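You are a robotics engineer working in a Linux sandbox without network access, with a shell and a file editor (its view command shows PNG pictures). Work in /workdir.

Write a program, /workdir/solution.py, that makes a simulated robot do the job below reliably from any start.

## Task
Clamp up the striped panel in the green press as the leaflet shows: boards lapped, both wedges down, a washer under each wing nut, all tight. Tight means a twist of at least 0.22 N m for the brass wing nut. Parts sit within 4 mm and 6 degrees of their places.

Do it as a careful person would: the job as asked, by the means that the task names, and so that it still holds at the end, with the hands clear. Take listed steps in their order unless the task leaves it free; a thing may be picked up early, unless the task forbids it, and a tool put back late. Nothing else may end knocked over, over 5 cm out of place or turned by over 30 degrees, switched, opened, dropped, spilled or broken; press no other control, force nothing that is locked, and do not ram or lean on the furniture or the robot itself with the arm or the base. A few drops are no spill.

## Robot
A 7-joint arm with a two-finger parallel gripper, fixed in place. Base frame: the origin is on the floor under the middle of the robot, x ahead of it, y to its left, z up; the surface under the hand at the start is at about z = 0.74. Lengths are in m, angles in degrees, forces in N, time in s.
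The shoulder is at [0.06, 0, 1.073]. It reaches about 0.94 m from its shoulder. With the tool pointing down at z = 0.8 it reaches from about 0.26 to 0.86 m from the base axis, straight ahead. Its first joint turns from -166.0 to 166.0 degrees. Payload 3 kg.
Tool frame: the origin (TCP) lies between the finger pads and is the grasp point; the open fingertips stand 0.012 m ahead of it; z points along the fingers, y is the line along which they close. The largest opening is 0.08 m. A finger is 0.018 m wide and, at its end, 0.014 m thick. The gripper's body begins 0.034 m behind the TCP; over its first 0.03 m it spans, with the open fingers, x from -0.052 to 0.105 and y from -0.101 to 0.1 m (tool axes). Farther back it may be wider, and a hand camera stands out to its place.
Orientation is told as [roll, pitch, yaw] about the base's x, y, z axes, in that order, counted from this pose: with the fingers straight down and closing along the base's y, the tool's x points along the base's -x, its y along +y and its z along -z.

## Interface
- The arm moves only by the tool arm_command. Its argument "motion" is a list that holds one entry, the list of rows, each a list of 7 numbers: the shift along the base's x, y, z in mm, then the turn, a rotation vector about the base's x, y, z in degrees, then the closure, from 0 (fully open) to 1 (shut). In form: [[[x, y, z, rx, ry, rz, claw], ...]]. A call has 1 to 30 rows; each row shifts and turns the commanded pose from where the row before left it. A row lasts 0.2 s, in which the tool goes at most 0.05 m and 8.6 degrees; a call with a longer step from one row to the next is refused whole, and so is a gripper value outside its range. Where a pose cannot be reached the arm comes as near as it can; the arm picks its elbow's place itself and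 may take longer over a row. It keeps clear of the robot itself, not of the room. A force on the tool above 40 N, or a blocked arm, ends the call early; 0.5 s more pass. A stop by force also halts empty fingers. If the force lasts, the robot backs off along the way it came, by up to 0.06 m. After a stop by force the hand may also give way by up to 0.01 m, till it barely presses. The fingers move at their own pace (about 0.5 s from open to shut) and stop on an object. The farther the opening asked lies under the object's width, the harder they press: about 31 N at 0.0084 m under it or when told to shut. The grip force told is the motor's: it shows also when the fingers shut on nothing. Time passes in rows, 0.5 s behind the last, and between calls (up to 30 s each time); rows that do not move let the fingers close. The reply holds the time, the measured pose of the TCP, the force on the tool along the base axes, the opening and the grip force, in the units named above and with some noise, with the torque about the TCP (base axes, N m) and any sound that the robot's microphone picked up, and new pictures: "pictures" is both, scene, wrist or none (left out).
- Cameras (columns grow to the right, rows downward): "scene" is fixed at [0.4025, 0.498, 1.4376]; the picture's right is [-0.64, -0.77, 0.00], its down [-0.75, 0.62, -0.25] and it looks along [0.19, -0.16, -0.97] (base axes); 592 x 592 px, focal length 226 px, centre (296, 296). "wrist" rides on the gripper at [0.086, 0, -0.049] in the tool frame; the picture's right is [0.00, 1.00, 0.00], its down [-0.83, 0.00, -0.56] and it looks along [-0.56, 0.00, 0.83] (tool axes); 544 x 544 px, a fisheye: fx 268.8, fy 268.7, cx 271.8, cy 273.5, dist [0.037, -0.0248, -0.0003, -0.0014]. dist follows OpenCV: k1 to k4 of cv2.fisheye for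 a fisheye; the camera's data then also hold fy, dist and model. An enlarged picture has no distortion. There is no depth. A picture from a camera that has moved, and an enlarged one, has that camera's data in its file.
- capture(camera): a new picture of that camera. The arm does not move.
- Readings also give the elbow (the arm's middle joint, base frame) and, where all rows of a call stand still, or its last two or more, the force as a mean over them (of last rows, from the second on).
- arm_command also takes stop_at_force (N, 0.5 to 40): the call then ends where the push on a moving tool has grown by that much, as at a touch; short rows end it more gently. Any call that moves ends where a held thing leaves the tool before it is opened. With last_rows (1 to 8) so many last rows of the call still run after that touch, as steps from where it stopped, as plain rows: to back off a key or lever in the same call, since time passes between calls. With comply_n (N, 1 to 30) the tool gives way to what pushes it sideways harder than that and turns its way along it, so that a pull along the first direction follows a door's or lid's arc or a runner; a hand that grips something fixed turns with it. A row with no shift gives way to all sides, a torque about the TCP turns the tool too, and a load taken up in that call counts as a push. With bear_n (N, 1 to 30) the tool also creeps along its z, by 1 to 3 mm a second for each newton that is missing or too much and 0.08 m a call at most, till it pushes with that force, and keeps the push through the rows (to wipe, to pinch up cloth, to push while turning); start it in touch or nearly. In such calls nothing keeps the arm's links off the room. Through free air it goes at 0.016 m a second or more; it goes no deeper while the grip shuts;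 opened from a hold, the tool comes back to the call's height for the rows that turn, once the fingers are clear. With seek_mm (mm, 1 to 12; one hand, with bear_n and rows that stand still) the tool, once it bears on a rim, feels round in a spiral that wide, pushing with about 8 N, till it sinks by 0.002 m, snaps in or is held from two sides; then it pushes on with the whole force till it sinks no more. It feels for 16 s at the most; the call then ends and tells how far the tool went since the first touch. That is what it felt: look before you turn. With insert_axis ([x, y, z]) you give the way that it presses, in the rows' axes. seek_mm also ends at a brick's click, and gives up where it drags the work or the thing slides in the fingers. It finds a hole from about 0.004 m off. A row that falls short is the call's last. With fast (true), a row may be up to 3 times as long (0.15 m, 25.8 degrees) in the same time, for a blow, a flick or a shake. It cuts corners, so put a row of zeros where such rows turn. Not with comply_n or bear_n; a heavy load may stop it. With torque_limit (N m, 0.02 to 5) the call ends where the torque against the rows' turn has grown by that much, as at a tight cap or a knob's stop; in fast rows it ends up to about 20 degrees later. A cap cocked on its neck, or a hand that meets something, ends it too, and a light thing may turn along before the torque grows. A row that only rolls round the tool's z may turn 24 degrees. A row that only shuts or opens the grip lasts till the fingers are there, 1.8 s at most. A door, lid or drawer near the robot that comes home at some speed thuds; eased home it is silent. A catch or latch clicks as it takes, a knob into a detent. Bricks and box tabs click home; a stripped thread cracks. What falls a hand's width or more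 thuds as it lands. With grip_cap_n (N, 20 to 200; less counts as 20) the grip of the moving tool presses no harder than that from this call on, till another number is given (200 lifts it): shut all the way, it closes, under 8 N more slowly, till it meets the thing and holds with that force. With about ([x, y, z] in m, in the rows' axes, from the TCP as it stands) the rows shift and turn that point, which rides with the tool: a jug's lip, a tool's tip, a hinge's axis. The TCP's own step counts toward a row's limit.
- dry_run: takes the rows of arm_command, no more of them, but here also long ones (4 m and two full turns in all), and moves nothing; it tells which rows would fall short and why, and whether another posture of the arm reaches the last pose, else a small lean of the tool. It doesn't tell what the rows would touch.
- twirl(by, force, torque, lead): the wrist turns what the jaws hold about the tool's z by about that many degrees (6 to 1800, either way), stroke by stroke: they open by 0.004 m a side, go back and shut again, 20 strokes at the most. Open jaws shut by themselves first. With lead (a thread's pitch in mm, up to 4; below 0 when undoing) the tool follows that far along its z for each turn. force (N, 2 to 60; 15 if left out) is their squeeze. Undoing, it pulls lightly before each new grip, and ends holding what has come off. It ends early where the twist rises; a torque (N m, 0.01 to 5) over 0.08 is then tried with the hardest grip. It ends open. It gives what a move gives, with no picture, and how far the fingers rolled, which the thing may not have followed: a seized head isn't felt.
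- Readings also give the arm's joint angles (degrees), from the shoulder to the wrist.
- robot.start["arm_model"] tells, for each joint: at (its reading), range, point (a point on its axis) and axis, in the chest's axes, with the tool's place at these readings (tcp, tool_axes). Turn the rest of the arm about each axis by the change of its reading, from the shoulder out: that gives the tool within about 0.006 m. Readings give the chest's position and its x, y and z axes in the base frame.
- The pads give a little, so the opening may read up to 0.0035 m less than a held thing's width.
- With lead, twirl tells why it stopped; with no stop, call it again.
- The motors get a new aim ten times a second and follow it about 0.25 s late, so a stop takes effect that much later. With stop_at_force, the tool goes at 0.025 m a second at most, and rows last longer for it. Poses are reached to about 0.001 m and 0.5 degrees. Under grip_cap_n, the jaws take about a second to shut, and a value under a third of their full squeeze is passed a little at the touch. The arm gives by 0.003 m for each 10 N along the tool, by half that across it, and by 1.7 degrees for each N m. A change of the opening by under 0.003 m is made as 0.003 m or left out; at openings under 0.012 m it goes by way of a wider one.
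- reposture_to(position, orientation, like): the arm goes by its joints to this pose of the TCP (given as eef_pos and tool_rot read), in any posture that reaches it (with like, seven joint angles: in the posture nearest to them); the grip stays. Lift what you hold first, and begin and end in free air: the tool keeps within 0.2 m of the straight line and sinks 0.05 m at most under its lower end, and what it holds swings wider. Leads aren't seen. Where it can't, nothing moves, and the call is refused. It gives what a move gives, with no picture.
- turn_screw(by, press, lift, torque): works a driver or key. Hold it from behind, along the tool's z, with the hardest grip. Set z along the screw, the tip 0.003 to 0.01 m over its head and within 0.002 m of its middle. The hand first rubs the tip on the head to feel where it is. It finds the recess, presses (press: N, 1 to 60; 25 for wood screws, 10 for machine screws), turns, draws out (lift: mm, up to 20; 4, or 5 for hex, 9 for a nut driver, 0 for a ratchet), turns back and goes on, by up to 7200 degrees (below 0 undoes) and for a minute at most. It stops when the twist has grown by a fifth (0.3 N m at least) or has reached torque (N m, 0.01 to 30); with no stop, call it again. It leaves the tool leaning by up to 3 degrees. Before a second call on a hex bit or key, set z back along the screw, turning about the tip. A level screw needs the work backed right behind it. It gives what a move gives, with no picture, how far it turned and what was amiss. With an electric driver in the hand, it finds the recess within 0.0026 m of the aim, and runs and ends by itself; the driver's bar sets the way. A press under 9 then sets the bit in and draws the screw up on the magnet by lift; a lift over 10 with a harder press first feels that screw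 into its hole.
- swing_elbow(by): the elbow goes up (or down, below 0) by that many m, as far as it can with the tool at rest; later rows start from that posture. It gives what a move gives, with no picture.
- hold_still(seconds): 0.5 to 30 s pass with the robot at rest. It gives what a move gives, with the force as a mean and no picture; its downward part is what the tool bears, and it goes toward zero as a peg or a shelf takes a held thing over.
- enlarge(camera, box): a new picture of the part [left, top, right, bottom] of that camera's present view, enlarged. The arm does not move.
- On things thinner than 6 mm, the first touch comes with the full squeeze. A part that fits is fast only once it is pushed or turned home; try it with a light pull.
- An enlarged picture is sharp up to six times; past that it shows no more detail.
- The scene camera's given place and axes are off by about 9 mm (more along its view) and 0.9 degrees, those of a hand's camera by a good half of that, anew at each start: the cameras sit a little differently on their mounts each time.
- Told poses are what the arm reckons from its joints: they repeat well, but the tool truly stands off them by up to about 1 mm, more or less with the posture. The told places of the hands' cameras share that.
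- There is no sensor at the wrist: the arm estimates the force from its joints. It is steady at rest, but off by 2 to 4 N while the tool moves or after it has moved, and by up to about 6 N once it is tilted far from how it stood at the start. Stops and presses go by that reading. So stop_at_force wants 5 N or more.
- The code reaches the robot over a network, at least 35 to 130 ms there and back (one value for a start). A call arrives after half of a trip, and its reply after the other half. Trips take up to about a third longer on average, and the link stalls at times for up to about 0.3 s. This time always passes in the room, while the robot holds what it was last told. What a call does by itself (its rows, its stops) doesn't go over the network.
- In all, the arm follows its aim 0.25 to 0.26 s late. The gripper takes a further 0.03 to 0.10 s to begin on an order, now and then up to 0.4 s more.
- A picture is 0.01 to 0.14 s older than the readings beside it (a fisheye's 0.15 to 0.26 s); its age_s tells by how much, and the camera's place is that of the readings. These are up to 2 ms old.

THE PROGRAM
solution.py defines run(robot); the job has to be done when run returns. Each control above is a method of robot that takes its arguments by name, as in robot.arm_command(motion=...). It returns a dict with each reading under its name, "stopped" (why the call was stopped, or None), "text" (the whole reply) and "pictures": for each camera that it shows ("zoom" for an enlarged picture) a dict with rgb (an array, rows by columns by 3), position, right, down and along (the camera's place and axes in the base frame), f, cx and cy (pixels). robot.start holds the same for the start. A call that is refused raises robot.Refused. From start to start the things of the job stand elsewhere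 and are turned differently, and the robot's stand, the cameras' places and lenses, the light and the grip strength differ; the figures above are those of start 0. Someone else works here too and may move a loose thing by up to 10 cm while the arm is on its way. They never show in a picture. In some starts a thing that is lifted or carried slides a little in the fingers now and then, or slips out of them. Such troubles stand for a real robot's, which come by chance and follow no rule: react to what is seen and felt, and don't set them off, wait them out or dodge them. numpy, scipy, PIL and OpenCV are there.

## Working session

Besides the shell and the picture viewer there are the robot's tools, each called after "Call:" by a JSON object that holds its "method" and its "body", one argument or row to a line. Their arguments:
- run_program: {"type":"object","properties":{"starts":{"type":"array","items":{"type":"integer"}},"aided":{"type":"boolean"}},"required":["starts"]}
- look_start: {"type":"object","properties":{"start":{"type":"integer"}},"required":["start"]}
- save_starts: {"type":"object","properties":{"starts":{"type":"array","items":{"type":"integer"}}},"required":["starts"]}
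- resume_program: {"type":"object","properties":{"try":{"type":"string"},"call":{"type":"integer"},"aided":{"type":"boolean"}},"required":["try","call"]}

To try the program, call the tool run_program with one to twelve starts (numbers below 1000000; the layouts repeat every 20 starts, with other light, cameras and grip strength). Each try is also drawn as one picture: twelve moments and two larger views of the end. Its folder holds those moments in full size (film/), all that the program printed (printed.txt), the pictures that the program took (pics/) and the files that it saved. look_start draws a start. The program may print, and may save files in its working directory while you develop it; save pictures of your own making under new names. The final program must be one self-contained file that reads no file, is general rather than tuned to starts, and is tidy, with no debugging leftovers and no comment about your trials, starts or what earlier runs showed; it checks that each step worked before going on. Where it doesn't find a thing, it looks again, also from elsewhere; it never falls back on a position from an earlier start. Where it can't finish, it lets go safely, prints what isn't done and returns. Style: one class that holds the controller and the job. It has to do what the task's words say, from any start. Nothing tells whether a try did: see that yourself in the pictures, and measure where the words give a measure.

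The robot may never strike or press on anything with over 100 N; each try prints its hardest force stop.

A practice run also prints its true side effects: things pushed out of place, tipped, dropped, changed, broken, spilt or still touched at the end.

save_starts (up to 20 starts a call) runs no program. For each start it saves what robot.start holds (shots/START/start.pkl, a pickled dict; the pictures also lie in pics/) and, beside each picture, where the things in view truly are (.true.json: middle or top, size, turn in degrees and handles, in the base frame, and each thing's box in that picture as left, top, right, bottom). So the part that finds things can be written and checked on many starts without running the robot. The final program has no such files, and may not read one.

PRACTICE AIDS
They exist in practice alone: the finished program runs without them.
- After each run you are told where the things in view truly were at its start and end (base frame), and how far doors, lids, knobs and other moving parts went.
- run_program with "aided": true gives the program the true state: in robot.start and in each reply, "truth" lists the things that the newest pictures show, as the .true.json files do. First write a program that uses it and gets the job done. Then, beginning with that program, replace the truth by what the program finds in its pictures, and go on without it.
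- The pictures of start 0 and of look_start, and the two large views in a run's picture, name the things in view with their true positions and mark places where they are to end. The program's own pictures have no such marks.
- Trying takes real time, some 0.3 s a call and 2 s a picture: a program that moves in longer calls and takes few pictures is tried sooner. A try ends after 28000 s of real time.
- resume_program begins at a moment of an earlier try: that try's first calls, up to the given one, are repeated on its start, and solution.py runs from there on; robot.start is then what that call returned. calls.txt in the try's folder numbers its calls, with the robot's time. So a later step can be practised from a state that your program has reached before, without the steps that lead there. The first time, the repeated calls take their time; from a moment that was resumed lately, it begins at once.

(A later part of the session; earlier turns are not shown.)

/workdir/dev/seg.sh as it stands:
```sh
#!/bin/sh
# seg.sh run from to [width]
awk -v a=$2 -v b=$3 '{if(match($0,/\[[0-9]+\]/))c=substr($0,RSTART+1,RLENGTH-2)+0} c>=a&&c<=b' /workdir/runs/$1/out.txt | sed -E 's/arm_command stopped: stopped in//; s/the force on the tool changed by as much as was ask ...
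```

```bash
cd /workdir; cat src/h_job.py src/f_stock.py; cat dev/hook.py dev/full.py
```

```text
    # ------------------------------------------------------------ the panel and the wedges

    def lay_cauls(self, height):
        for y in (56, -56):
            self.install(order("caul", 0, y, height), self.put)

    def close_panel(self):
        """Pushes the boards that are in the press together, against the fence."""
        boards = [part for part in self.placed if family_of(part.kind) == "board"]
        places = FIRST_BOARD_X + BOARD_PITCH * np.arange(len(boards))
        free = boards[-1].seat[0, 3] / MM + 38
        self.set_opening(0)
        self.travel(self.hand_at(free, 0, 55))
        self.lower(self.hand_at(free, 0, 30.5))
        self.move(self.hand_at(places[-1] + 29.5, 0, 30.5), stride=1.2, rest=2, stop_at_force=10)
        self.move(self.hand_at(free, 0, 30.5), self.hand_at(free, 0, 60), self.hand_at(places[-1], -10, 85),
                  stride=10, rest=2)
        for board, x in zip(boards, places):
            board.seat = pose((x * MM, *board.seat[1:3, 3]))
        self.placed.remove(boards[-1])
        closed = self.see_placed(boards[-1], boards[-1].seat)
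        self.count_in(boards[-1])
        if not closed:
            raise Mishap("the boards did not close up")

    def lay_panel(self):
        x = FIRST_BOARD_X
        for index, (kind, walnut) in enumerate(PANEL):
            if kind == "last board" or x > FIRST_BOARD_X + BOARD_PITCH * index + 6:
                self.persist("boards", self.close_panel)
                x = self.placed[-1].seat[0, 3] / MM + BOARD_PITCH
            board = self.install(order(kind, x + BOARD_GAP, 0, 23.3, (0,), 9, walnut), self.put)
            x = max(board.seat[0, 3] / MM + 40 * abs(board.seat[1, 0]), x + BOARD_GAP / 2) + BOARD_PITCH

    def put_wedge(self, seat, most_drop):
        part = self.held
        self.insert(seat, most_drop, force=20, short=15 * MM)
        seat = shifted(seat, UP * ((self.tool @ part.in_hand)[2, 3] - (self.press.pose @ seat)[2, 3]))
        self.let_go()
        part.pose = self.press.pose @ seat
        return self.count_in(part)

    def press_wedge(self, wedge):
        """Presses a wedge down with the shut fingers, which also measure how far down it is."""
        x, y, z = wedge.seat[:3, 3] / MM
        self.set_opening(0)
        self.travel(self.hand_at(x, y, z + 48))
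        for past in (5, 8, 10, 11):
            self.move(self.hand_at(x, y, WEDGE_DOWN - past), stride=1.5, rest=2)
            proud = apply(inverse(self.press.pose), self.tool[:3, 3])[2] / MM - WEDGE_DOWN
            self.move(shifted(self.tool, (past + proud + 4) * MM * UP), stride=10, rest=1)
            if proud < 1:
                break
        wedge.seat[2, 3] = (26.5 + max(proud, 0)) * MM
        wedge.pose = self.press.pose @ wedge.seat
        if abs(proud) > 3:
            raise Mishap("a wedge is not down in its slot")

    def set_wedges(self):
        wedges = []
        for y in (22, -22):
            wedges.append(self.install(order("wedge", 97.4, y, 30, most_drop=8), self.put_wedge))
            self.persist("wedge", self.press_wedge, wedges[-1])
        for wedge in wedges:
            self.persist("wedge", self.press_wedge, wedge)

    # ------------------------------------------------------------ the washers and the nuts

    def lay_washers(self):
        for x, y, _ in STUDS / MM:
            self.install(order("washer", x, y, 48.4, range(0, 360, 15), 8), self.put)

    @property
    def holds_hub(self):
        return 0.014 < self.opening < 0.021

    def hand_on(self, nut, yaw, rise=0.0):
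        return pose(nut.pose[:3, 3] + UP * (NUT_GRIP + rise), tool_axes(yaw))

    def stroke_start(self, nut):
        """The yaw at which the fingers meet the flats of a nut's hub with room for a stroke."""
        least = heading(nut.pose[:3, 3]) + STROKE_END + 45
        return least + (heading(nut.pose[:3, 0]) - NUT_FLATS - least) % 180

    def come_to_nut(self, nut):
        """Brings the open fingers round a nut that stands on its stud, unless they are there."""
        if np.linalg.norm((self.tool - self.hand_on(nut, 0))[:3, 3]) < 8 * MM:
            return
        self.move(shifted(self.tool, 0.03 * UP), stride=12)
        self.lift_elbow()
        self.set_opening(0.03)
        yaw = self.stroke_start(nut)
        self.travel(self.hand_on(nut, yaw, 0.03), rest=2)
        self.follow_press(self.look(apply(self.tool, block((-60, 90), (-80, 80), (45, 80)) * MM)))
        self.see_nut(nut)
        yaw += wrapped(self.stroke_start(nut) - yaw, 180)
        self.move(self.hand_on(nut, yaw, 0.025))
        if not self.lower(self.hand_on(nut, yaw, 3 * MM)):
            raise Mishap("the fingers did not get round a nut")
        self.set_opening(NUT_SWEEP)

    def grip_nut(self, nut):
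        """Winds the open fingers back round a nut and shuts them on its hub."""
        start = self.stroke_start(nut)
        self.command([(0, 0, 3, 0, 0, 0), *roll_rows(start - lean_and_yaw(self.tool)[1])])
        self.move(self.hand_on(nut, start))
        self.settle(self.hand_on(nut, start), 1.2 * MM)
        self.set_opening(0)
        if not self.holds_hub:
            raise Mishap("the fingers did not close on a nut's hub")

    def stroke(self, nut, degrees, torque, stride=22.5):
        """Screws the gripped nut on and lets go of it; tells how far it went and whether a torque ended that."""
        start = lean_and_yaw(self.tool)[1]
        degrees = min(degrees, start - heading(self.tool[:3, 3]) - STROKE_END)
        self.command(roll_rows(-degrees, stride), torque_limit=torque)
        resisted, yaw = "torque" in (self.reading["stopped"] or ""), lean_and_yaw(self.tool)[1]
        self.set_opening(NUT_SWEEP)
        nut.pose = pose(nut.pose[:3, 3] - UP * THREAD_PITCH * (start - yaw) / 360, turn(UP, yaw + NUT_FLATS))
        nut.seat = inverse(self.press.pose) @ nut.pose
        return start - yaw, resisted

    def see_nut(self, nut):
        """Finds a nut on its stud and its gap to the washer, and follows the press if that was dragged."""
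        view = self.look(nut.pose[:3, 3] + block((-24, 24), (-24, 24), (-18, 18)) * MM)
        under = min((part for part in self.placed if part.kind == "washer"), key=lambda part: distance(part, nut))
        seen, washer = nut_over_washer(nut, under.pose[2, 3], view)
        if seen.support < 0.4 or washer.support < 0.2:
            raise Mishap("a nut is not seen on its stud")
        nut.gap = (seen.pose - washer.pose)[2, 3] - NUT_OVER_WASHER
        yaw = heading((inverse(self.press.pose) @ seen.pose)[:3, 0])
        nut.seat = pose((*nut.seat[:2, 3], under.seat[2, 3] + NUT_OVER_WASHER + nut.gap), turn(UP, yaw))
        dragged = unit((seen.pose - nut.pose)[:3, 3] * (1, 1, 0)) * max(0.0, distance(seen, nut) - 1.2 * MM)
        self.shift_press(thing("press", shifted(self.press.pose, dragged)))
        nut.pose = self.press.pose @ nut.seat

    def put_nut(self, seat, most_drop):
        """Sets the held nut on its stud and, unless it has slid in the fingers, gives it half a turn."""
        nut = self.held
        self.insert(shifted(seat, -1.5 * MM * UP), most_drop, short=3.5 * MM)
        nut.pose, nut.seat = self.press.pose @ seat, seat
        if lean_of(self.tool) < 1.4 and np.linalg.norm(nut.in_hand[:2, 3]) < 2 * MM and self.holds_hub:
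            self.held = None
            self.stroke(nut, 180, NUT_TORQUES[0])
        else:
            self.let_go()
        self.see_nut(nut)
        return self.count_in(nut)

    def run_down(self, nut):
        """Screws a nut down till it nearly meets its washer, bearing on it till its thread has taken."""
        self.come_to_nut(nut)
        for _ in range(12):
            if nut.gap < NUT_GAP + 0.25 * MM:
                return
            started = nut.gap < 6.1 * MM
            degrees = min((nut.gap - NUT_GAP) / THREAD_PITCH * 360, 900 if started else 180)
            while degrees > 30:
                self.grip_nut(nut)
                if not started:
                    self.move(shifted(self.tool, -1.5 * MM * UP))
                turned, resisted = self.stroke(nut, degrees, NUT_TORQUES[0])
                degrees = 0 if resisted else degrees - max(turned, 30)
            self.see_nut(nut)
        raise Mishap("a nut does not run down its stud")

    def tighten(self, nut, torque):
        self.come_to_nut(nut)
        for _ in range(8):
            self.grip_nut(nut)
            _, resisted = self.stroke(nut, 180, torque, stride=6)
            self.see_nut(nut)
            if resisted and nut.gap < 0.8 * MM:
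                return
        raise Mishap("a nut does not come tight")

    def screw_nuts(self):
        nuts = []
        for x, y, _ in STUDS / MM:
            nuts.append(self.install(order("nut", x, y, 63.1, range(0, 360, 15), 0), self.put_nut))
            self.persist("nut", self.run_down, nuts[-1])
        for torque, nut in product(NUT_TORQUES, nuts):
            self.persist("nut", self.tighten, nut, torque)

    # ------------------------------------------------------------ the job

    def get_ready(self):
        self.find_press()
        self.locate_leaflet()
        self.take_stock()
        self.furniture += [thing("washer bar", pose((*part.pose[:2, 3], WASHER_BAR_Z), mat.pose[:3, :3]))
                           for part, mat in product(self.loose, self.mats)
                           if part.kind == "washer" and lowest(part) > MAT_Z + 4 * MM and distance(part, mat) < 0.25]

    def stand_clear(self):
        with suppress(Mishap, self.robot.Refused):
            self.free_hand()
        if self.press:
            with suppress(Mishap, self.robot.Refused):
                self.travel(self.hand_at(0, 0, 250))

    def steps(self):
        return [("finding the press and the parts", self.get_ready),
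                ("the lower cauls", lambda: self.lay_cauls(8.3)),
                ("the boards", self.lay_panel),
                ("the wedges", self.set_wedges),
                ("the upper cauls", lambda: self.lay_cauls(38.3)),
                ("the washers", self.lay_washers),
                ("the wing nuts", self.screw_nuts)]

    def work(self):
        steps = self.steps()
        try:
            while steps:
                steps[0][1]()
                steps.pop(0)
            print("The panel is clamped up.")
        except (Mishap, self.robot.Refused) as trouble:
            print(f"Stopped because {trouble}. Not done: {', '.join(name for name, _ in steps)}.")
        self.stand_clear()

    # ------------------------------------------------------------ taking stock

    @property
    def fixed(self):
        return [self.press, *self.placed]

    @property
    def mats(self):
        return [part for part in self.furniture if part.kind == "mat"]

    @property
    def leaflets(self):
        return [part for part in self.furniture if part.kind == "leaflet"]

    def on_press(self, part):
        return height_under(part.pose[:3, 3], [self.press]) > MAT_Z

    def locate_leaflet(self):
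        near = self.bench @ pose((0, 0.2, 0), turn(UP, 90))
        span = apply(near, block((-70, 150), (-330, 330), (0, 260)) * MM)
        view, = self.look_round(near[:3, 3], span, heading(near[:3, 0]), [(-0.3, 0, 0.44)], (-10, -20))
        self.furniture += filter(None, [find_leaflet(view, near)])

    def survey(self, frame, height):
        """Three pictures from high above a stretch of the bench."""
        centre = frame[:3, 3]
        offsets = [(-0.08, 0, height + 0.03), (-0.11, 0.15, height), (-0.11, -0.15, height)]
        rim = centre + lathe([(280, 0)]) * MM
        views = self.look_round(centre, rim, heading(centre), offsets, (10, 0, -10, -20))
        self.lift_elbow()
        return views

    def examine(self, name, rough, levels):
        """Looks closely at a patch; the part of that family which lies there, or None."""
        group, centre = FAMILIES[name], rough[:3, 3]
        half, yaw = max(length for length, _ in group.sizes) / 2, heading(centre)
        if half > 50:
            yaw += wrapped(heading(rough[:3, 0]) - yaw, 180)
        back = 0.09 + 1.3 * half * MM
        offsets = [(-back, 0.085, 0.165), (-0.7 * half * MM, 0, 0.19 + 0.3 * half * MM), (-back, -0.085, 0.165)]
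        span = apply(rough, block((-half - 20, half + 20), (-35, 35), (-15, 25)) * MM)
        views = self.look_round(centre, span, yaw, offsets)
        others = self.fixed + self.loose
        for view in views:
            mark_foreground(view, group.material, centre, others)
            ignore_edges(view, self.fixed)
        floors = height_under(apply(rough, lattice((min(half + 10, 60), 20, 0), 20)), self.mats + self.fixed)
        levels = np.r_[levels, floors, [WASHER_BAR_Z] * (name == "washer")]
        part = identify(group, rough, np.unique(levels.round(3)), views, others)
        if (part.support < group.least_support or lowest(part) < BENCH_Z - 5 * MM
                or any(gap_between(part, other) < -4 * MM or encloses(other, part.pose[:3, 3]) for other in others)):
            return None
        part.walnut = name == "board" and is_walnut(part, views)
        return self.tell_board(part, views, others) if name == "board" else part

    def tell_board(self, board, views, others):
        """Tells which of the boards of its wood this one is, and which way round it lies."""
        variants = [thing("lapped board", board.pose @ pose(rotation=spin)) for spin in spins(UP, (0, 180))]
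        for variant in variants:
            fit(variant, views, others, reach=3)
        lapped, kind, notched = best_supported(variants), "lapped board", np.inf
        if board.walnut and not any(part.walnut for part in self.placed):
            notched = self.weigh_ends(lapped, views, others, sides=[-1])
            kind = kind if notched > 0 else "first board"
        elif not board.walnut and has_plain_top(lapped, views, others):
            kind = "last board"
            if self.weigh_ends(lapped, views, others, sides=[-1, 1]) < 0:
                lapped.pose = lapped.pose @ pose(rotation=turn(UP, 180))
        board = thing(kind, lapped.pose, walnut=board.walnut, notched=notched)
        fit(board, views, others, reach=2)
        return board

    def compare_walnut_boards(self):
        """Of three walnut boards, the one that looks least notched is the edge board."""
        boards = sorted((part for part in self.loose if part.walnut), key=lambda board: board.notched)
        kinds = [kind for kind, walnut in PANEL if walnut]
        if len(boards) == len(kinds):
            for board, kind in zip(boards, kinds):
                board.kind, board.shape = kind, SHAPES[kind]

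    def weigh_ends(self, board, views, others, sides):
        """The evidence for an overhang on a board's -x side; looks at its ends till that is clear."""
        def weigh(view):
            return sum(-side * overhang_evidence(board, view, others, side) for side in sides)

        evidence = sum(map(weigh, views))
        outward = board.pose[:3, 1] * np.sign(board.pose[:2, 1] @ board.pose[:2, 3])
        for ahead, left in ((outward, 0), (-outward, 0.04), (-outward, -0.04)):
            if abs(evidence) < 1.1:
                end = board.pose[:3, 3] - 0.08 * ahead
                with suppress(OutOfReach):
                    view, = self.look_round(end, end + lattice((20, 20, 0), 20), heading(ahead), [(-0.12, left, 0.165)])
                    evidence += weigh(view)
        return evidence

    def add_part(self, name, rough, levels=()):
        """Adds the part at a patch to the loose ones; tells whether one lies there."""
        count = len(self.loose)
        with suppress(OutOfReach):
            self.loose += filter(None, [self.examine(name, rough, levels)])
        return len(self.loose) > count

    def missing(self, name):
        group = FAMILIES[name]
        return group.count - sum(part.kind in group.kinds for part in self.loose + self.placed)

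    def follow_mat(self, frame, views):
        """Finds a mat. If it has been moved, the parts that lay on it have to be found anew."""
        for view in views:
            mark_foreground(view, "wood", frame[:3, 3], self.fixed)
        seen = find_mat(views, frame)
        mat = next((mat for mat in self.mats if distance(mat, seen) < 0.3), None)
        if mat is None:
            self.furniture.append(seen)
        elif np.linalg.norm(apply(seen.pose - mat.pose, mat.shape.points), axis=1).max() > 0.01:
            self.loose = [part for part in self.loose if height_under(part.pose[:3, 3], [mat]) == BENCH_Z]
            change = seen.pose @ inverse(mat.pose)
            for part in [mat, *(part for part in self.furniture if part.kind == "washer bar"
                                and distance(part, mat) < 0.25)]:
                part.pose = change @ part.pose

    def take_stock(self, wanted=None, places=MAT_PLACES, height=0.34):
        """Finds the loose parts that are not yet known, from above these places beside the press.

        Patches that came to nothing before are only tried again for the wanted family.
        """
        frames = [self.bench @ pose((right, -0.03, MAT_Z - BENCH_Z)) for right in places]
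        surveys = [(frame, self.survey(frame, height)) for frame in frames]
        for frame, views in surveys * (places == MAT_PLACES):
            self.follow_mat(frame, views)
        for name, group in FAMILIES.items():
            found = []
            for frame, views in surveys * (self.missing(name) > 0):
                for view in views:
                    mark_foreground(view, group.material, frame[:3, 3], self.fixed + self.loose + self.leaflets)
                found += patches(views, frame[:3, 3], 0.3, BENCH_Z + group.height * MM, group.sizes)
            tries = 6 if name == wanted else 4
            for patch in sorted(found, key=lambda patch: -self.promise(name, patch)):
                if tries and self.missing(name) > 0 and self.promise(name, patch) > (-1 if name == wanted else 0):
                    if not self.add_part(name, patch.pose):
                        self.false_patches.append((name, patch))
                        tries -= 1
        self.compare_walnut_boards()

    def promise(self, name, patch):
        """How likely a patch is to be a part of that family which is not yet known."""
        right, away, _ = apply(inverse(self.bench), patch.pose[:3, 3])
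        front = BENCH_FRONT + (0.012 if name in ("caul", "board") else -0.015)
        if (abs(right) > BENCH_HALF_LENGTH - 0.03 or not front < away < 0.3
                or any(distance(part, patch) < 0.02 for part in self.loose)):
            return -np.inf
        corner = SHAPES["mat"].points.max(0)[:2]
        off_mats = min(np.linalg.norm(np.maximum(np.abs(inverse(mat.pose) @ patch.pose)[:2, 3] - corner, 0))
                       for mat in self.mats)
        in_vain = sum(old_name == name and distance(old, patch) < 0.015 for old_name, old in self.false_patches)
        return patch.score - min(2.5 * off_mats, 0.4) - 0.6 * np.sqrt(in_vain)

    def parts_for(self, place):
        """The loose parts that would fit a place. Where none is known, looks again, also from elsewhere."""
        name = family_of(place.kind)
        for round_number, (places, height) in enumerate([*SEARCH_ROUNDS, (None, None)]):
            parts = [part for part in self.loose if (part.kind, part.walnut) == (place.kind, place.walnut)]
            if parts or places is None:
                return parts
            if round_number or self.missing(name) <= 0:
                self.loose = [part for part in self.loose if family_of(part.kind) != name]
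            self.take_stock(name, places, height)
            for right in places * (round_number > 0):
                if self.missing(name) > 0:
                    self.seek_stray(name, apply(self.bench, (right, 0, 0)))

    def seek_stray(self, name, place):
        """Seeks a part that may have fallen onto the press or onto other parts; tells whether it was found."""
        centre = np.array([*place[:2], BENCH_Z + 0.046])
        offsets = [(-0.11, 0.1, 0.21), (-0.04, 0, 0.25), (-0.11, -0.1, 0.21)]
        views = self.look_round(centre, centre + lathe([(160, 0)]) * MM, heading(centre), offsets)
        supports = self.mats + self.fixed + self.loose
        for view in views:
            ignore_edges(view, supports + self.leaflets)
        return any(self.add_part(name, lengthwise(guess), lowest(guess) + np.array([-4, 0, 4]) * MM)
                   for guess in strays(FAMILIES[name], centre, views, supports)[:3])

    def find_again(self, part, stayed):
        """Takes stock to find a part; one that has probably stayed is first sought where it was last known."""
        name, place = family_of(part.kind), part.pose[:3, 3]
        rough = pose((*place[:2], height_under(place, self.mats + self.fixed) + 0.01),
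                     turn(UP, heading(long_axis(part))))
        if not (stayed and (self.add_part(name, rough) or self.seek_stray(name, place))):
            self.take_stock(name)
            if not stayed and self.missing(name) > 0:
                self.seek_stray(name, place)


import pickle as _pk, time as _tm, os as _os, traceback as _tb
cv2.setNumThreads(1); import warnings; warnings.filterwarnings('ignore','Gimbal')
np.set_printoptions(precision=2,suppress=True,linewidth=170)
LIMIT=[8000]; LOG=[]; NOTES=[]; CALLS=[0]; KEYS={'stopped','text','time_s','eef_pos','tool_rot','force','ft_torque','gripper_width','gripper_force','joint angles','elbow','chest position','chest axes','pictures'}
def desc(T): return f"{T[:3,3]*1e3} {Rotation.from_matrix(T[:3,:3]).as_euler('xyz',degrees=True).round(1)}"
class Counting:
    def __init__(s,r): s._r=r
    def __getattr__(s,n):
        a=getattr(s._r,n)
        if n in('start','Refused'): return a
        def f(**k):
            if _tm.time()-T0>LIMIT[0]: raise RuntimeError('watchdog')
            CALLS[0]+=1; r=a(**k)
            if r.get('stopped'): print('   [%d] %s stopped: %s'%(CALLS[0],n,r['stopped'][:70]),r.get('eef_pos'),r.get('force'),r.get('ft_torque'),r.get('gripper_width'))
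            X={k:r[k] for k in set(r)-KEYS if not any(w in k for w in('mean force','hardest press','stops so far','joints allow','times; it has','taken','stopped in row'))}
            if X: print('   [%d] extra:'%CALLS[0],str(X)[:230])
            return r
        return f
def _wrap(name,after=None,before=None):
    old=getattr(PanelClamper,name)
    def f(self,*a,**k):
        t=_tm.process_time(); b=before(self,*a,**k) if before else None
        r=old(self,*a,**k)
        try: after and after(self,r,b,_tm.process_time()-t,*a,**k)
        except Exception as e: print('hook',name,repr(e))
        return r
    setattr(PanelClamper,name,f)
def _lk(self,v,b,t,*a,**k):
    LOG.append(SimpleNamespace(**{k:x for k,x in vars(v).items() if k in('f','centre','tool','camera','opening')},jpg=cv2.imencode('.jpg',v.rgb[...,::-1],[1,94])[1],tag=getattr(self,'tag',''),call=CALLS[0],parts=[]))
_wrap('look',_lk)
def _mark(*parts): LOG[-1].parts+=[(p.kind,p.pose.copy()) for p in parts]
def _tag(t):
    def f(self,*a,**k): self.tag=t if isinstance(t,str) else t(self,*a,**k)
    return f
def P(self,T): return desc(inverse(self.press.pose)@T)
_N={}
_identify=identify
def identify(group,rough,levels,views,others):
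    p=_identify(group,rough,levels,views,others); _N.clear(); _N.update(rough=rough,levels=levels,others=[(o.kind,o.pose) for o in others],part=p); return p
_fit=fit; FITS=[]
def fit(part,*a,**k):
    r=_fit(part,*a,**k); FITS.append(part); del FITS[:-20]; return r
def _ex(self,r,b,t,name,rough,*a):
    n=dict(_N); p=n.pop('part'); p=r or p; p.walnut=getattr(p,'walnut',False); NOTES.append(dict(n,name=name,tag=self.tag,kind=p.kind,pose=p.pose,support=p.support,walnut=p.walnut))
    print(f'[{CALLS[0]}]',self.tag,p.kind,'W' if p.walnut else '',P(self,p.pose),'sup %.2f'%p.support,np.array([x.merit for x in FITS[-8::2]]) if hasattr(p,'merit') else '','cpu %.1f'%t,'' if r else 'REJECTED')
_wrap('examine',_ex,_tag(lambda s,name,*a:f'{name}{len(NOTES)}'))
_wrap('seek_stray',None,_tag(lambda s,*a:f'stray{CALLS[0]}'))
_strays=strays; STRAYS=[]
def strays(g,c,V,K):
    t=_tm.process_time(); r=_strays(g,c,V,K); STRAYS.append(dict(kind=g.kinds[0],centre=c,call=CALLS[0],known=[(k.kind,k.pose.copy()) for k in K])); print(f'[{CALLS[0]}] strays',g.kinds[0],len(r),'cpu %.0f'%(_tm.process_time()-t)); return r
_wrap('survey',None,_tag(lambda s,*a:f'survey{CALLS[0]}'))
_wrap('find_press',lambda s,*a:print('press',desc(s.press.pose),'%.2f'%s.press.support),_tag('press'))
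_wrap('find_press_again',None,_tag('press2'))
_wrap('locate_leaflet',lambda s,*a:print('leaflet',[(P(s,f.pose),round(f.support,2)) for f in s.furniture[3:]]),_tag('leaflet'))
def _sa(self,r,b,t,part): _mark(part); print(f'  [{CALLS[0]}] again',(part.pose-b)[:3,3]*1e3,'rot %.1f'%np.degrees(Rotation.from_matrix(part.pose[:3,:3]@b[:3,:3].T).magnitude()),'sup %.2f'%part.support)
def _sab(self,part): self.tag='again'; return part.pose.copy()
_wrap('see_again',_sa,_sab)
def _ih(self,r,b,t):
    p=self.held; _mark(p); LOG[-1].expected=b; self.tag='hover'; d=p.in_hand@p.grip.pose; print(f'  [{CALLS[0]}] in hand',d[:3,3]*1e3,Rotation.from_matrix(d[:3,:3]).as_rotvec(degrees=True),'sup',np.array([x.support for x in FITS[-6:]]),'open %.1f'%(self.opening*1e3),'SLID' if p.taken_as is not b else '')
def _ihb(s): s.tag='hand'; return s.held.taken_as
_wrap('hover',None,_tag('hover'))
_wrap('see_in_hand',_ih,_ihb)
def _dr(self,r,b,t,view,*a,**k):
    q=view.tool[:3,3]; LOG[-1].parts.append(('press',self.press.pose)); print('     press moved',(apply(inverse(b),q)-apply(inverse(self.press.pose),q))[:2]*1e3,'sup %.2f'%FITS[-1].support)
_wrap('follow_press',_dr,lambda s,*a,**k:s.press.pose.copy())
def _sp(self,r,b,t,part,goal,*a,**k): _mark(part); print(f'  [{CALLS[0]}] placed',part.kind,P(self,part.pose),'sup %.2f'%part.support,'' if r else 'NOT OK')
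_wrap('see_placed',_sp,_tag('placed'))
def _pl(self,r,b,t,part,*a,**k): print('  plan',part.kind,P(self,part.pose),'none' if r is None else f'grip {desc(r.grip.pose)} slack {r.slack*1e3:.1f} drop {r.drop*1e3:.1f} risk {r.risk:.1f} cost {r.cost:.1f} to {P(self,r.goal)}','cpu %.1f'%t)
_wrap('plan',_pl)
_wrap('plan_push',lambda s,r,b,t,p: print('  push',p.kind,P(s,p.pose),'none' if r is None else f'to {P(s,r.goal)} from {P(s,r.start)}','cpu %.1f'%t))
_now=nut_over_washer
def nut_over_washer(nut,level,view):
    a,w=_now(nut,level,view)
    if LOG: _mark(a,w); print(f'    [{CALLS[0]}] nut gap %.2f'%(((a.pose-w.pose)[2,3]-NUT_OVER_WASHER)*1e3),'yaw off %.0f'%wrapped(heading(a.pose[:3,0])-heading(nut.pose[:3,0]),180),'sup %.2f %.2f'%(a.support,w.support),'off',view.tool[:2,:2].T@(a.pose-nut.pose)[:2,3]*1e3,'tool off',view.tool[:2,:2].T@(view.tool-nut.pose)[:2,3]*1e3)
    return a,w
_wrap('see_nut',None,_tag('nut'))
def _st(t): return lambda s,r,*a,**k: print(f'    [{CALLS[0]}] {t}',r if isinstance(r,(bool,np.bool_)) else '',P(s,s.tool),np.array(s.reading['force']),'Tz %.2f'%s.reading['ft_torque'][2],'open %.1f'%(s.opening*1e3))
for _n in('insert','close_panel'): _wrap(_n,_st(_n))
_wrap('stroke',lambda s,r,b,t,nut,deg,tq,**k: (k or r[1]) and print(f'    [{CALLS[0]}] stroke {r[0]:.0f} {r[1]} limit {tq} Tz open',s.reading['ft_torque'][2]))
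_wrap('press_wedge',lambda s,r,b,t,w: print('  wedge',r,desc(w.seat)))
_wrap('persist',lambda s,r,b,t,what,*a,**k: checkpoint(s,what))
_wrap('get_ready',lambda s,r,*a,**k: checkpoint(s,'stock '+str({n:s.missing(n) for n in FAMILIES if s.missing(n)})))
def _slim(x):
    if isinstance(x,list): return [_slim(y) for y in x]
    if isinstance(x,SimpleNamespace) and hasattr(x,'kind'): return SimpleNamespace(**{k:v for k,v in vars(x).items() if k not in('shape','rivals')})
    return x
def _fat(x):
    if isinstance(x,list): return [_fat(y) for y in x]
    if isinstance(x,SimpleNamespace) and hasattr(x,'kind'): x.kind=x.kind.replace('bars','bar'); x.shape=SHAPES[x.kind]; x.number=next(NUMBERS)
    return x
T0=_tm.time()
def checkpoint(s,name=''):
    d={k:_slim(v) for k,v in vars(s).items() if k not in('robot','reading') and not callable(v)}; d['lens']={k:v for k,v in s.lens.items() if k!='rgb'}
    d['reading']={k:v for k,v in s.reading.items() if k!='pictures'}
    _pk.dump(d,open(f'ck_{CALLS[0]}.pkl','wb')); print(f'== call {CALLS[0]} t={s.reading["time_s"]:.0f} cpu={_tm.process_time():.0f} real={_tm.time()-T0:.0f}',name)
def restore(robot,run,call,at=None):
    s=PanelClamper.__new__(PanelClamper)
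    for k,v in _pk.load(open(f'/workdir/runs/{run}/ck_{call}.pkl','rb')).items(): setattr(s,k,_fat(v))
    s.robot=Counting(robot); CALLS[0]=at or call
    if 'eef_pos' in robot.start: s.reading=robot.start
    return s
def save(s=None,**more):
    if s is not None and s.press: more.update(press=s.press.pose,mount=s.mount,furniture=[(f.kind,f.pose) for f in s.furniture])
    _pk.dump(dict(views=LOG,notes=NOTES,strays=STRAYS,**more),open('log.pkl','wb'))
def quietly(s,job):
    import contextlib
    with open('out.txt','w',buffering=1) as out, contextlib.redirect_stdout(out):
        try: job()
        except Exception: print(_tb.format_exc().strip())
        finally: checkpoint(s,'end'); save(s)
    L=open('out.txt').read().splitlines(); print('failed tries',sum(l.startswith('A try') for l in L),'|',L[-2][:150],'|',L[-1])
def run(robot):
    s=PanelClamper(Counting(robot)); quietly(s,s.work)
```

```bash
cd /workdir; ls runs/043_start150 | head -8; grep -n "stopped:" runs/043_start150/out.txt | grep -v "torque" | cut -c1-240 | head -30; head -5 runs/043_start150/calls.txt | cut -c1-200; cat runs/043_start150/printed.txt | cut -c1-300
```

```text
calls.txt
ck_1019.pkl
ck_1045.pkl
ck_1073.pkl
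ck_1087.pkl
ck_1101.pkl
ck_1115.pkl
ck_1129.pkl
125:   [445] arm_command stopped: stopped in row 2: the force on the tool passed its limit at 116 N (the [0.0682, 0.4442, 0.7951] [-0.2, 1.2, -0.8] [-0.22, 0.08, -0.01] 0.0248
156:   [549] arm_command stopped: stopped in row 11: the force on the tool changed by as much as was ask [0.3222, 0.3592, 0.813] [1.4, 0.3, 0.1] [-0.04, 0.26, 0.01] 0.0216
205:   [682] arm_command stopped: stopped in row 5: the force on the tool changed by as much as was aske [0.4649, 0.3772, 0.833] [0.9, -0.1, 0.7] [-0.08, 0.28, 0.01] 0.0181
218:   [761] arm_command stopped: stopped in row 5: the force on the tool changed by as much as was aske [0.3863, 0.2965, 0.8328] [0.5, 0.3, 1.5] [-0.11, 0.18, -0.09] 0.0181
231:   [842] arm_command stopped: stopped in row 5: the force on the tool changed by as much as was aske [0.2752, 0.5613, 0.8337] [0.4, 0.6, -0.1] [-0.09, 0.24, -0.03] 0.017
245:   [930] arm_command stopped: stopped in row 5: the force on the tool changed by as much as was aske [0.1978, 0.4812, 0.8367] [0.4, 0.3, -2.1] [-0.2, 0.27, -0.02] 0.017
249:   [940] arm_command stopped: stopped in row 5: the force on the tool changed by as much as was aske [0.1981, 0.4813, 0.8335] [0.4, 0.5, 0.9] [-0.08, 0.29, -0.01] 0.017
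1 3.0 s arm_command
2 3.1 s enlarge
3 3.2 s capture
4 5.2 s arm_command
5 5.3 s enlarge
failed tries 1 | The panel is clamped up. | == call 1160 t=1719 cpu=128 real=5741 end
```

```bash
cd /workdir; sh dev/seg.sh 043_start150 405 470 240 | grep -v "press moved"; grep -n "wedge" runs/043_start150/out.txt | head -8 | cut -c1-200; sed -n 438,450p runs/043_start150/calls.txt
```

```text
 [410] insert [67.38 -7.59 45.15] [-179.9 0.4 -90.2] [0.6 0.2 -1. ] Tz -0.10 open 34.8
 [413] placed last board [67.17 0.35 23.17] [0.3 0.2 -0.2] sup 0.80 
== call 413 t=642 cpu=85 real=1774 last board
 plan wedge [-235.23 -123.84 14.71] [-0. 0.2 111.7] grip [0. 0. 19.] [180. 0. -90.] slack 5.0 drop 0.0 risk 0.0 cost 0.0 to [97.4 22. 30. ] [0. 0. 0.]
 [416] again [0.51 0.47 -0.22] rot 0.3 sup 0.98
 [427] in hand [1.19 -0.07 0.37] [-0.19 -0.87 -0.01] sup [0.83 0.84 0.84 0.84 0.84 0.84] open 25.1 
 [433] insert [97.55 23.14 52.31] [179.7 -0.9 -90. ] [-2.4 0.9 7.3] Tz 0.01 open 25.1
== call 435 t=675 cpu=86 real=1862 wedge
 wedge None [97.4 22. 26.5] [0. 0. 0.]
== call 439 t=683 cpu=86 real=1884 wedge
 plan wedge [-200.11 -171.17 15.16] [-0.3 -0. 30.8] grip [0. 0. 19.] [180. 0. -90.] slack 5.0 drop 0.0 risk 0.0 cost 0.0 to [97.4 -22. 30. ] [0. 0. 0.]
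 [442] again [-0.02 -0.02 -0.21] rot 0.4 sup 0.93
 [445] row 2: the force on the tool passed its limit at 116 N (the [0.0682, 0.4442, 0.7951] [-0.2, 1.2, -0.8] [-0.22, 0.08, -0.01] 0.0248
 [453] in hand [0.6 -0.14 1.56] [-0.53 -0.31 0.03] sup [0.68 0.7 0.67 0.7 0.6 0.57] open 24.8 
 [459] insert [97.59 -21.66 52.51] [-179.6 -0.2 -90. ] [0.7 -0.6 4.5] Tz 0.10 open 24.8
== call 461 t=713 cpu=87 real=1961 wedge
 wedge None [97.4 -22. 26.5] [0. 0. 0.]
== call 465 t=721 cpu=87 real=1982 wedge
 wedge None [97.4 22. 26.5] [0. 0. 0.]
== call 469 t=728 cpu=87 real=1998 wedge
 wedge None [97.4 -22. 26.61] [0. 0. 0.]
== call 473 t=735 cpu=87 real=2018 wedge
 plan caul [361.37 -21.82 -3.46] [-0.1 0. 87.1] grip [-42. 0. 12.] [180. 0. 180.] slack 5.0 drop 0.0 risk 0.0 cost 0.8 to [0. 56. 38.3] [0. 0. 180.]
23:[153] wedge20 wedge  [-235.12 -123.93   14.71] [ -0.    0.2 111.8] sup 0.96  cpu 1.0 
24:[159] wedge21 wedge  [-199.92 -171.16   15.16] [-0.3 -0.  30.8] sup 0.94  cpu 0.9 
114:  plan wedge [-235.23 -123.84   14.71] [ -0.    0.2 111.7] grip [ 0.  0. 19.] [180.   0. -90.] slack 5.0 drop 0.0 risk 0.0 cost 0.0 to [97.4 22.  30. ] [0. 0. 0.] cpu 0.1
120:== call 435 t=675 cpu=86 real=1862 wedge
121:  wedge None [97.4 22.  26.5] [0. 0. 0.]
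122:== call 439 t=683 cpu=86 real=1884 wedge
123:  plan wedge [-200.11 -171.17   15.16] [-0.3 -0.  30.8] grip [ 0.  0. 19.] [180.   0. -90.] slack 5.0 drop 0.0 risk 0.0 cost 0.0 to [ 97.4 -22.   30. ] [0. 0. 0.] cpu 0.1
130:== call 461 t=713 cpu=87 real=1961 wedge
438 681.5 s arm_command
439 682.7 s arm_command
440 684.0 s arm_command
441 687.8 s arm_command
442 687.8 s enlarge
443 688.9 s arm_command
444 691.3 s arm_command
445 692.2 s arm_command
446 693.6 s arm_command
447 697.9 s arm_command
448 698.0 s enlarge
449 699.6 s arm_command
450 699.7 s enlarge
```

```bash
cd /workdir; grep -H "passed its limit" runs/03[0-9]*/out.txt runs/04*/out.txt | sed 's/runs\///; s/\/out.txt: */ /; s/arm_command stopped: stopped in//; s/the force on the tool passed its limit//' | cut -c1-170 | tail -50; ls runs/043_start150 | grep -v "^ck_"; ls runs/043_start150/film | head -20
```

```text
030_start42 [810]  row 22:  at 40 N (the [0.5229, -0.1844, 0.8353] [-3.9, 2.8, -0.3] [0.02, 0.07, 0.01] 0.0172
030_start42 A try with the nut failed: the arm was stopped on its way: stopped in row 22:  at 40 N (the readings are from after the stop); the commanded pose is now the m
030_start42 [813]  row 8:  at 44 N (the  [0.523, -0.1827, 0.8334] [-3.3, 4.1, -1.8] [-0.12, -0.02, -0.08] 0.0172
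030_start42 A try with the nut failed: the arm was stopped on its way: stopped in row 8:  at 44 N (the readings are from after the stop); the commanded pose is now the me
030_start42 [816]  row 7:  at 40 N (the  [0.5226, -0.1809, 0.8327] [-4.2, 5.3, -4.6] [-0.04, -0.12, -0.04] 0.0172
030_start49 [1006]  row 1:  at 40 N (the  [0.4041, 0.356, 0.829] [0.6, -0.3, 2.0] [0.06, 0.11, -0.07] 0.0167
030_start58 [981]  row 5:  at 40 N (the  [0.1025, 0.5688, 0.8359] [0.9, 0.7, -7.0] [-0.13, 0.02, 0.09] 0.0396
030_start58 [1071]  row 13:  at 42 N (the [0.0812, 0.565, 0.8457] [-0.7, -0.5, 0.3] [-0.01, -0.02, -0.03] 0.017
030_start58 A try with the nut failed: the arm was stopped on its way: stopped in row 13:  at 42 N (the readings are from after the stop); the commanded pose is now the m
030_start58 [1074]  row 5:  at 72 N (the  [0.0836, 0.5644, 0.8458] [0.7, 2.2, 1.1] [-0.2, -0.11, -0.06] 0.017
030_start58 A try with the nut failed: the arm was stopped on its way: stopped in row 5:  at 72 N (the readings are from after the stop); the commanded pose is now the me
030_start58 [1077]  row 5:  at 68 N (the  [0.0839, 0.5648, 0.8456] [0.7, -1.5, -0.2] [-0.02, 0.03, -0.09] 0.017
030_start58 A try with the nut failed: the arm was stopped on its way: stopped in row 5:  at 68 N (the readings are from after the stop); the commanded pose is now the me
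030_start58 [1080]  row 5:  at 66 N (the  [0.0841, 0.5643, 0.8458] [1.8, 3.4, -0.7] [-0.23, 0.06, 0.02] 0.017
034_start73 [516]  row 4:  at 40 N (the  [0.3921, 0.4293, 0.8636] [1.4, -0.8, -2.6] [-0.15, 0.2, 0.49] 0.0307
034_start73 A try with the wedge failed: the arm was stopped on its way: stopped in row 4:  at 40 N (the readings are from after the stop); the commanded pose is now the 
037_start106 [472]  row 16:  at 40 N (the [0.4518, -0.0191, 0.8242] [1.1, -0.8, 1.4] [-0.01, 0.21, 0.13] 0.0
037_start116 [611]  row 8:  at 40 N (the  [0.3547, 0.2859, 0.8215] [0.3, 0.5, -1.6] [-0.04, -0.13, 0.19] 0.0212
040_start4 [338]  row 6:  at 46 N (the  [0.4811, 0.141, 0.8584] [-1.8, 1.4, 5.5] [-0.31, -0.18, 0.04] 0.0217
040_start4 [340]  row 2:  at 48 N (the  [0.4813, 0.1416, 0.858] [-1.2, 3.6, 5.5] [-0.47, -0.04, 0.12] 0.0217
040_start4 [342]  row 2:  at 53 N (the  [0.4816, 0.1419, 0.8577] [-3.2, 2.6, 7.1] [-0.4, -0.12, 0.14] 0.0217
040_start4 [344]  row 2:  at 50 N (the  [0.4829, 0.1421, 0.8578] [-3.2, 0.2, 7.9] [-0.08, -0.1, 0.22] 0.0217
040_start4 [354]  row 5:  at 44 N (the  [0.4814, 0.1397, 0.8581] [-1.1, 1.6, 5.3] [-0.21, 0.02, 0.25] 0.0217
040_start4 [355]  row 2:  at 48 N (the  [0.4828, 0.1401, 0.858] [0.3, 2.8, 2.2] [-0.12, -0.26, 0.13] 0.0217
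040_start4 [356]  row 3:  at 45 N (the  [0.4856, 0.1398, 0.8568] [-2.3, -1.0, 11.0] [0.06, -0.02, 0.23] 0.0219
040_start4 [357]  row 2:  at 43 N (the  [0.4861, 0.1395, 0.8567] [-0.1, 1.1, 7.0] [-0.03, -0.21, 0.11] 0.022
040_start4 [358]  row 3:  at 43 N (the  [0.4883, 0.1397, 0.8567] [-2.5, 1.9, 9.1] [-0.29, -0.14, 0.18] 0.0219
040_start4 [359]  row 2:  at 42 N (the  [0.4882, 0.1394, 0.8569] [-1.5, 1.7, 8.5] [-0.27, -0.07, 0.19] 0.0219
040_start4 [360]  row 3:  at 45 N (the  [0.4894, 0.1391, 0.8567] [1.0, 1.9, 6.4] [-0.33, 0.06, 0.31] 0.022
043_start144 [473]  row 10:  at 42 N (the [0.4057, 0.0803, 0.8247] [-0.3, -0.5, -1.3] [-0.01, -0.14, -0.15] 0.0
043_start150 [445]  row 2:  at 116 N (the [0.0682, 0.4442, 0.7951] [-0.2, 1.2, -0.8] [-0.22, 0.08, -0.01] 0.0248
043_start157 [453]  row 2:  at 40 N (the  [0.3369, -0.247, 0.8443] [1.9, -0.9, -0.1] [-0.06, 0.15, 0.04] 0.0246
calls.txt
film
film.png
log.pkl
out.txt
pics
printed.txt
solution.py
00_0s.png
01_52s.png
02_93s.png
03_174s.png
04_274s.png
05_427s.png
06_586s.png
07_811s.png
08_999s.png
09_1232s.png
10_1443s.png
11_1719s.png
```

```bash
cd /workdir; cat dev/show.py; python3 dev/show.py 043_start150 4 '#440-454'
```

```text
exec(open('/workdir/dev/lib.py').read())
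# show.py run cols sel...   sel = tag prefix, or #call, or #a-b
ims=[]
def want(v):
    for a in sys.argv[3:]:
        if a[0]=='#':
            lo,_,hi=a[1:].partition('-')
            if int(lo)<=v.call<=int(hi or lo): return True
        elif v.tag==a or (a[-1]=='*' and v.tag.startswith(a[:-1])): return True
D=loadlog(sys.argv[1],want)
for v in D['views']:
    if want(v):
        parts=v.parts+[thing(n['kind'],n['pose']) for n in D['notes'] if n['tag']==v.tag]
        im=v.rgb[...,::-1].copy()
        for p in parts: overlay(v,[p],parts,(0,255,255) if p.kind=='press' else (255,0,255),im)
        ims.append(label(im,f'{v.tag} {v.call}'))
c=int(sys.argv[2]); sheet(ims,c,sz=None if c<=3 else 1800//c)
```

View /tmp/a.png

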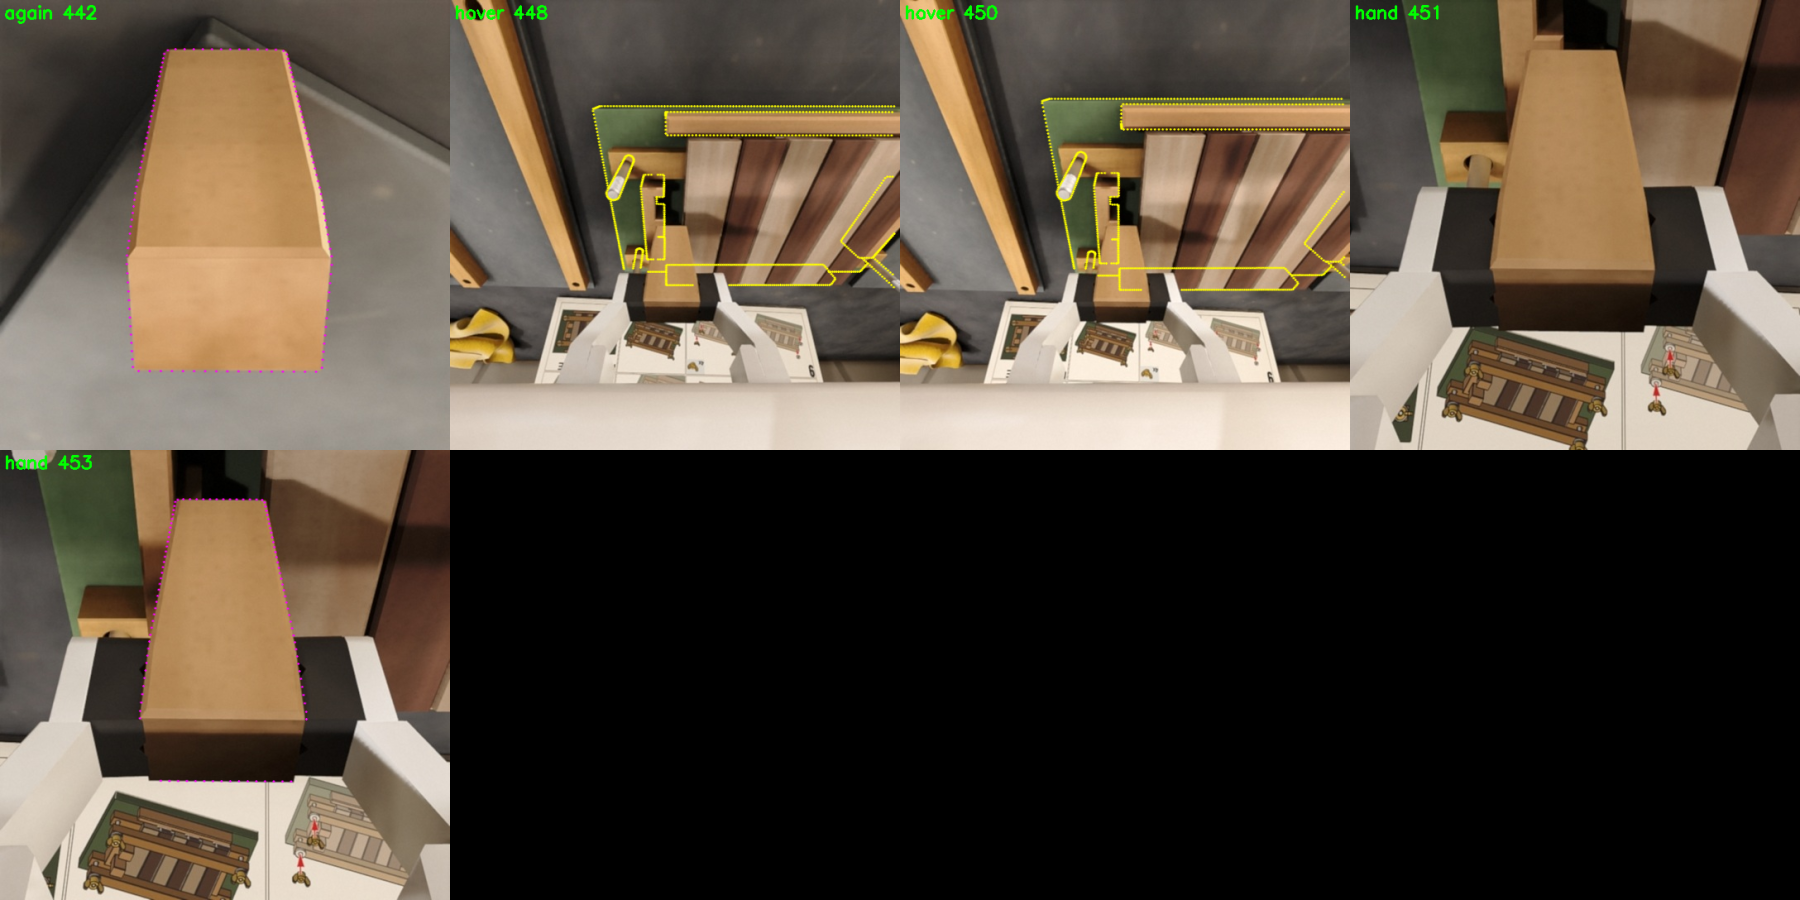

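```bash
cd /workdir; sh dev/seg.sh 043_start145 715 850 200 | grep -v "press moved" | head -50; python3 dev/show.py 043_start145 4 '#785-824'
```

```text
 [716] insert [132.17 -55.33 61.59] [-180. 0.4 -89.9] [1.9 2.1 0.1] Tz 0.05 open 22.5
 [719] placed washer [131.89 -56.72 48.5 ] [0.1 -0.1 90. ] sup 0.61 
== call 719 t=1119 cpu=121 real=2823 washer
 plan washer [426.03 7.37 -1.61] [0.1 0.2 90. ] grip [0. 0. 10.8] [-180. 0. -120.] slack 3.2 drop 1.0 risk 0.1 cost 0.3 to [-132. 56. 48.4] [0. 0. 30.]
 [722] again [0.5 -0.86 -0.34] rot 0.1 sup 0.82
 [733] in hand [-0.83 -0.1 0.13] [0.06 0.2 0. ] sup [0.56 0.56 0.56 0.56 0.55 0.54] open 22.1 
 [741] insert [-132.06 54.89 59.98] [179.8 0.1 -90.2] [1.6 0. 0.4] Tz 0.07 open 21.9
 [744] placed washer [-132.04 55.31 48.05] [0.1 0. 30. ] sup 0.54 
== call 744 t=1152 cpu=123 real=2903 washer
 plan washer [421.7 126.86 -1.61] [0. 0.2 91. ] grip [0. 0. 10.8] [180. 0. -105.] slack 5.0 drop 1.0 risk 0.0 cost 0.2 to [-132. -56. 48.4] [0. 0. 15.]
 [749] again [0.47 -0.84 -0.41] rot 0.1 sup 0.84
 [760] in hand [-0.22 -0.04 0.39] [-0.01 -0. 0. ] sup [0.66 0.66 0.66 0.65 0.66 0.65] open 21.4 
 [768] insert [-132.08 -55.59 60.74] [179.7 0. -90.1] [0.3 0.2 1.4] Tz 0.06 open 21.4
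 [771] placed washer [-132.36 -56.27 48.38] [-0.1 -0.1 15. ] sup 0.64 
== call 771 t=1190 cpu=124 real=2991 washer
 plan nut [451.12 -68.91 -6.06] [0. 0. -174.9] grip [0. 0. 10.5] [180. 0. 157.5] slack 5.0 drop 0.0 risk 0.0 cost 0.0 to [132. 56. 63.1] [0. 0. -105.]
 [774] again [0.1 -0.89 -0.17] rot 0.1 sup 0.83
 [785] in hand [-0.38 -0.14 -0.14] [-0.03 -0.43 -0.03] sup [0.71 0.71 0.72 0.71 0.72 0.72] open 16.8 
 [793] row 5: touch [0.5357, 0.084, 0.8362] [0.6, -0.7, -1.2] [0.06, 0.01, 0.04] 0.0168
 [801] in hand [-0.31 -0.12 -0.18] [-0.04 -0.63 -0.04] sup [0.71 0.72 0.71 0.72 0.71 0.71] open 16.8 
 [803] row 5: touch [0.5351, 0.0834, 0.833] [-2.7, -0.7, -2.6] [0.04, 0.0, 0.07] 0.0168
 [803] insert [132.76 55.5 73.13] [-180. -0.5 52.4] [-2.7 -0.7 -2.6] Tz 0.07 open 16.8
 [806] nut gap -0.49 yaw off 7 sup 0.41 0.23 off [-17.73 0.48] tool off [0.06 0.04]
== call 806 t=1233 cpu=126 real=3117 nut
 [813] nut gap -1.27 yaw off 24 sup 0.23 0.23 off [-5.83 7.38] tool off [8.39 6.34]
A try with the nut failed: a nut is not seen on its stud.
 [823] nut gap 8.70 yaw off -13 sup 0.34 0.70 off [0.03 1.35] tool off [-0.83 0.85]
A try with the nut failed: a nut is not seen on its stud.
 [835] nut gap 8.80 yaw off -20 sup 0.32 0.68 off [-0.12 1.32] tool off [-1.53 0.86]
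A try with the nut failed: a nut is not seen on its stud.
 [845] nut gap 8.91 yaw off -20 sup 0.33 0.69 off [-0.03 1.28] tool off [-0.42 0.16]
A try with the nut failed: a nut is not seen on its stud.
```

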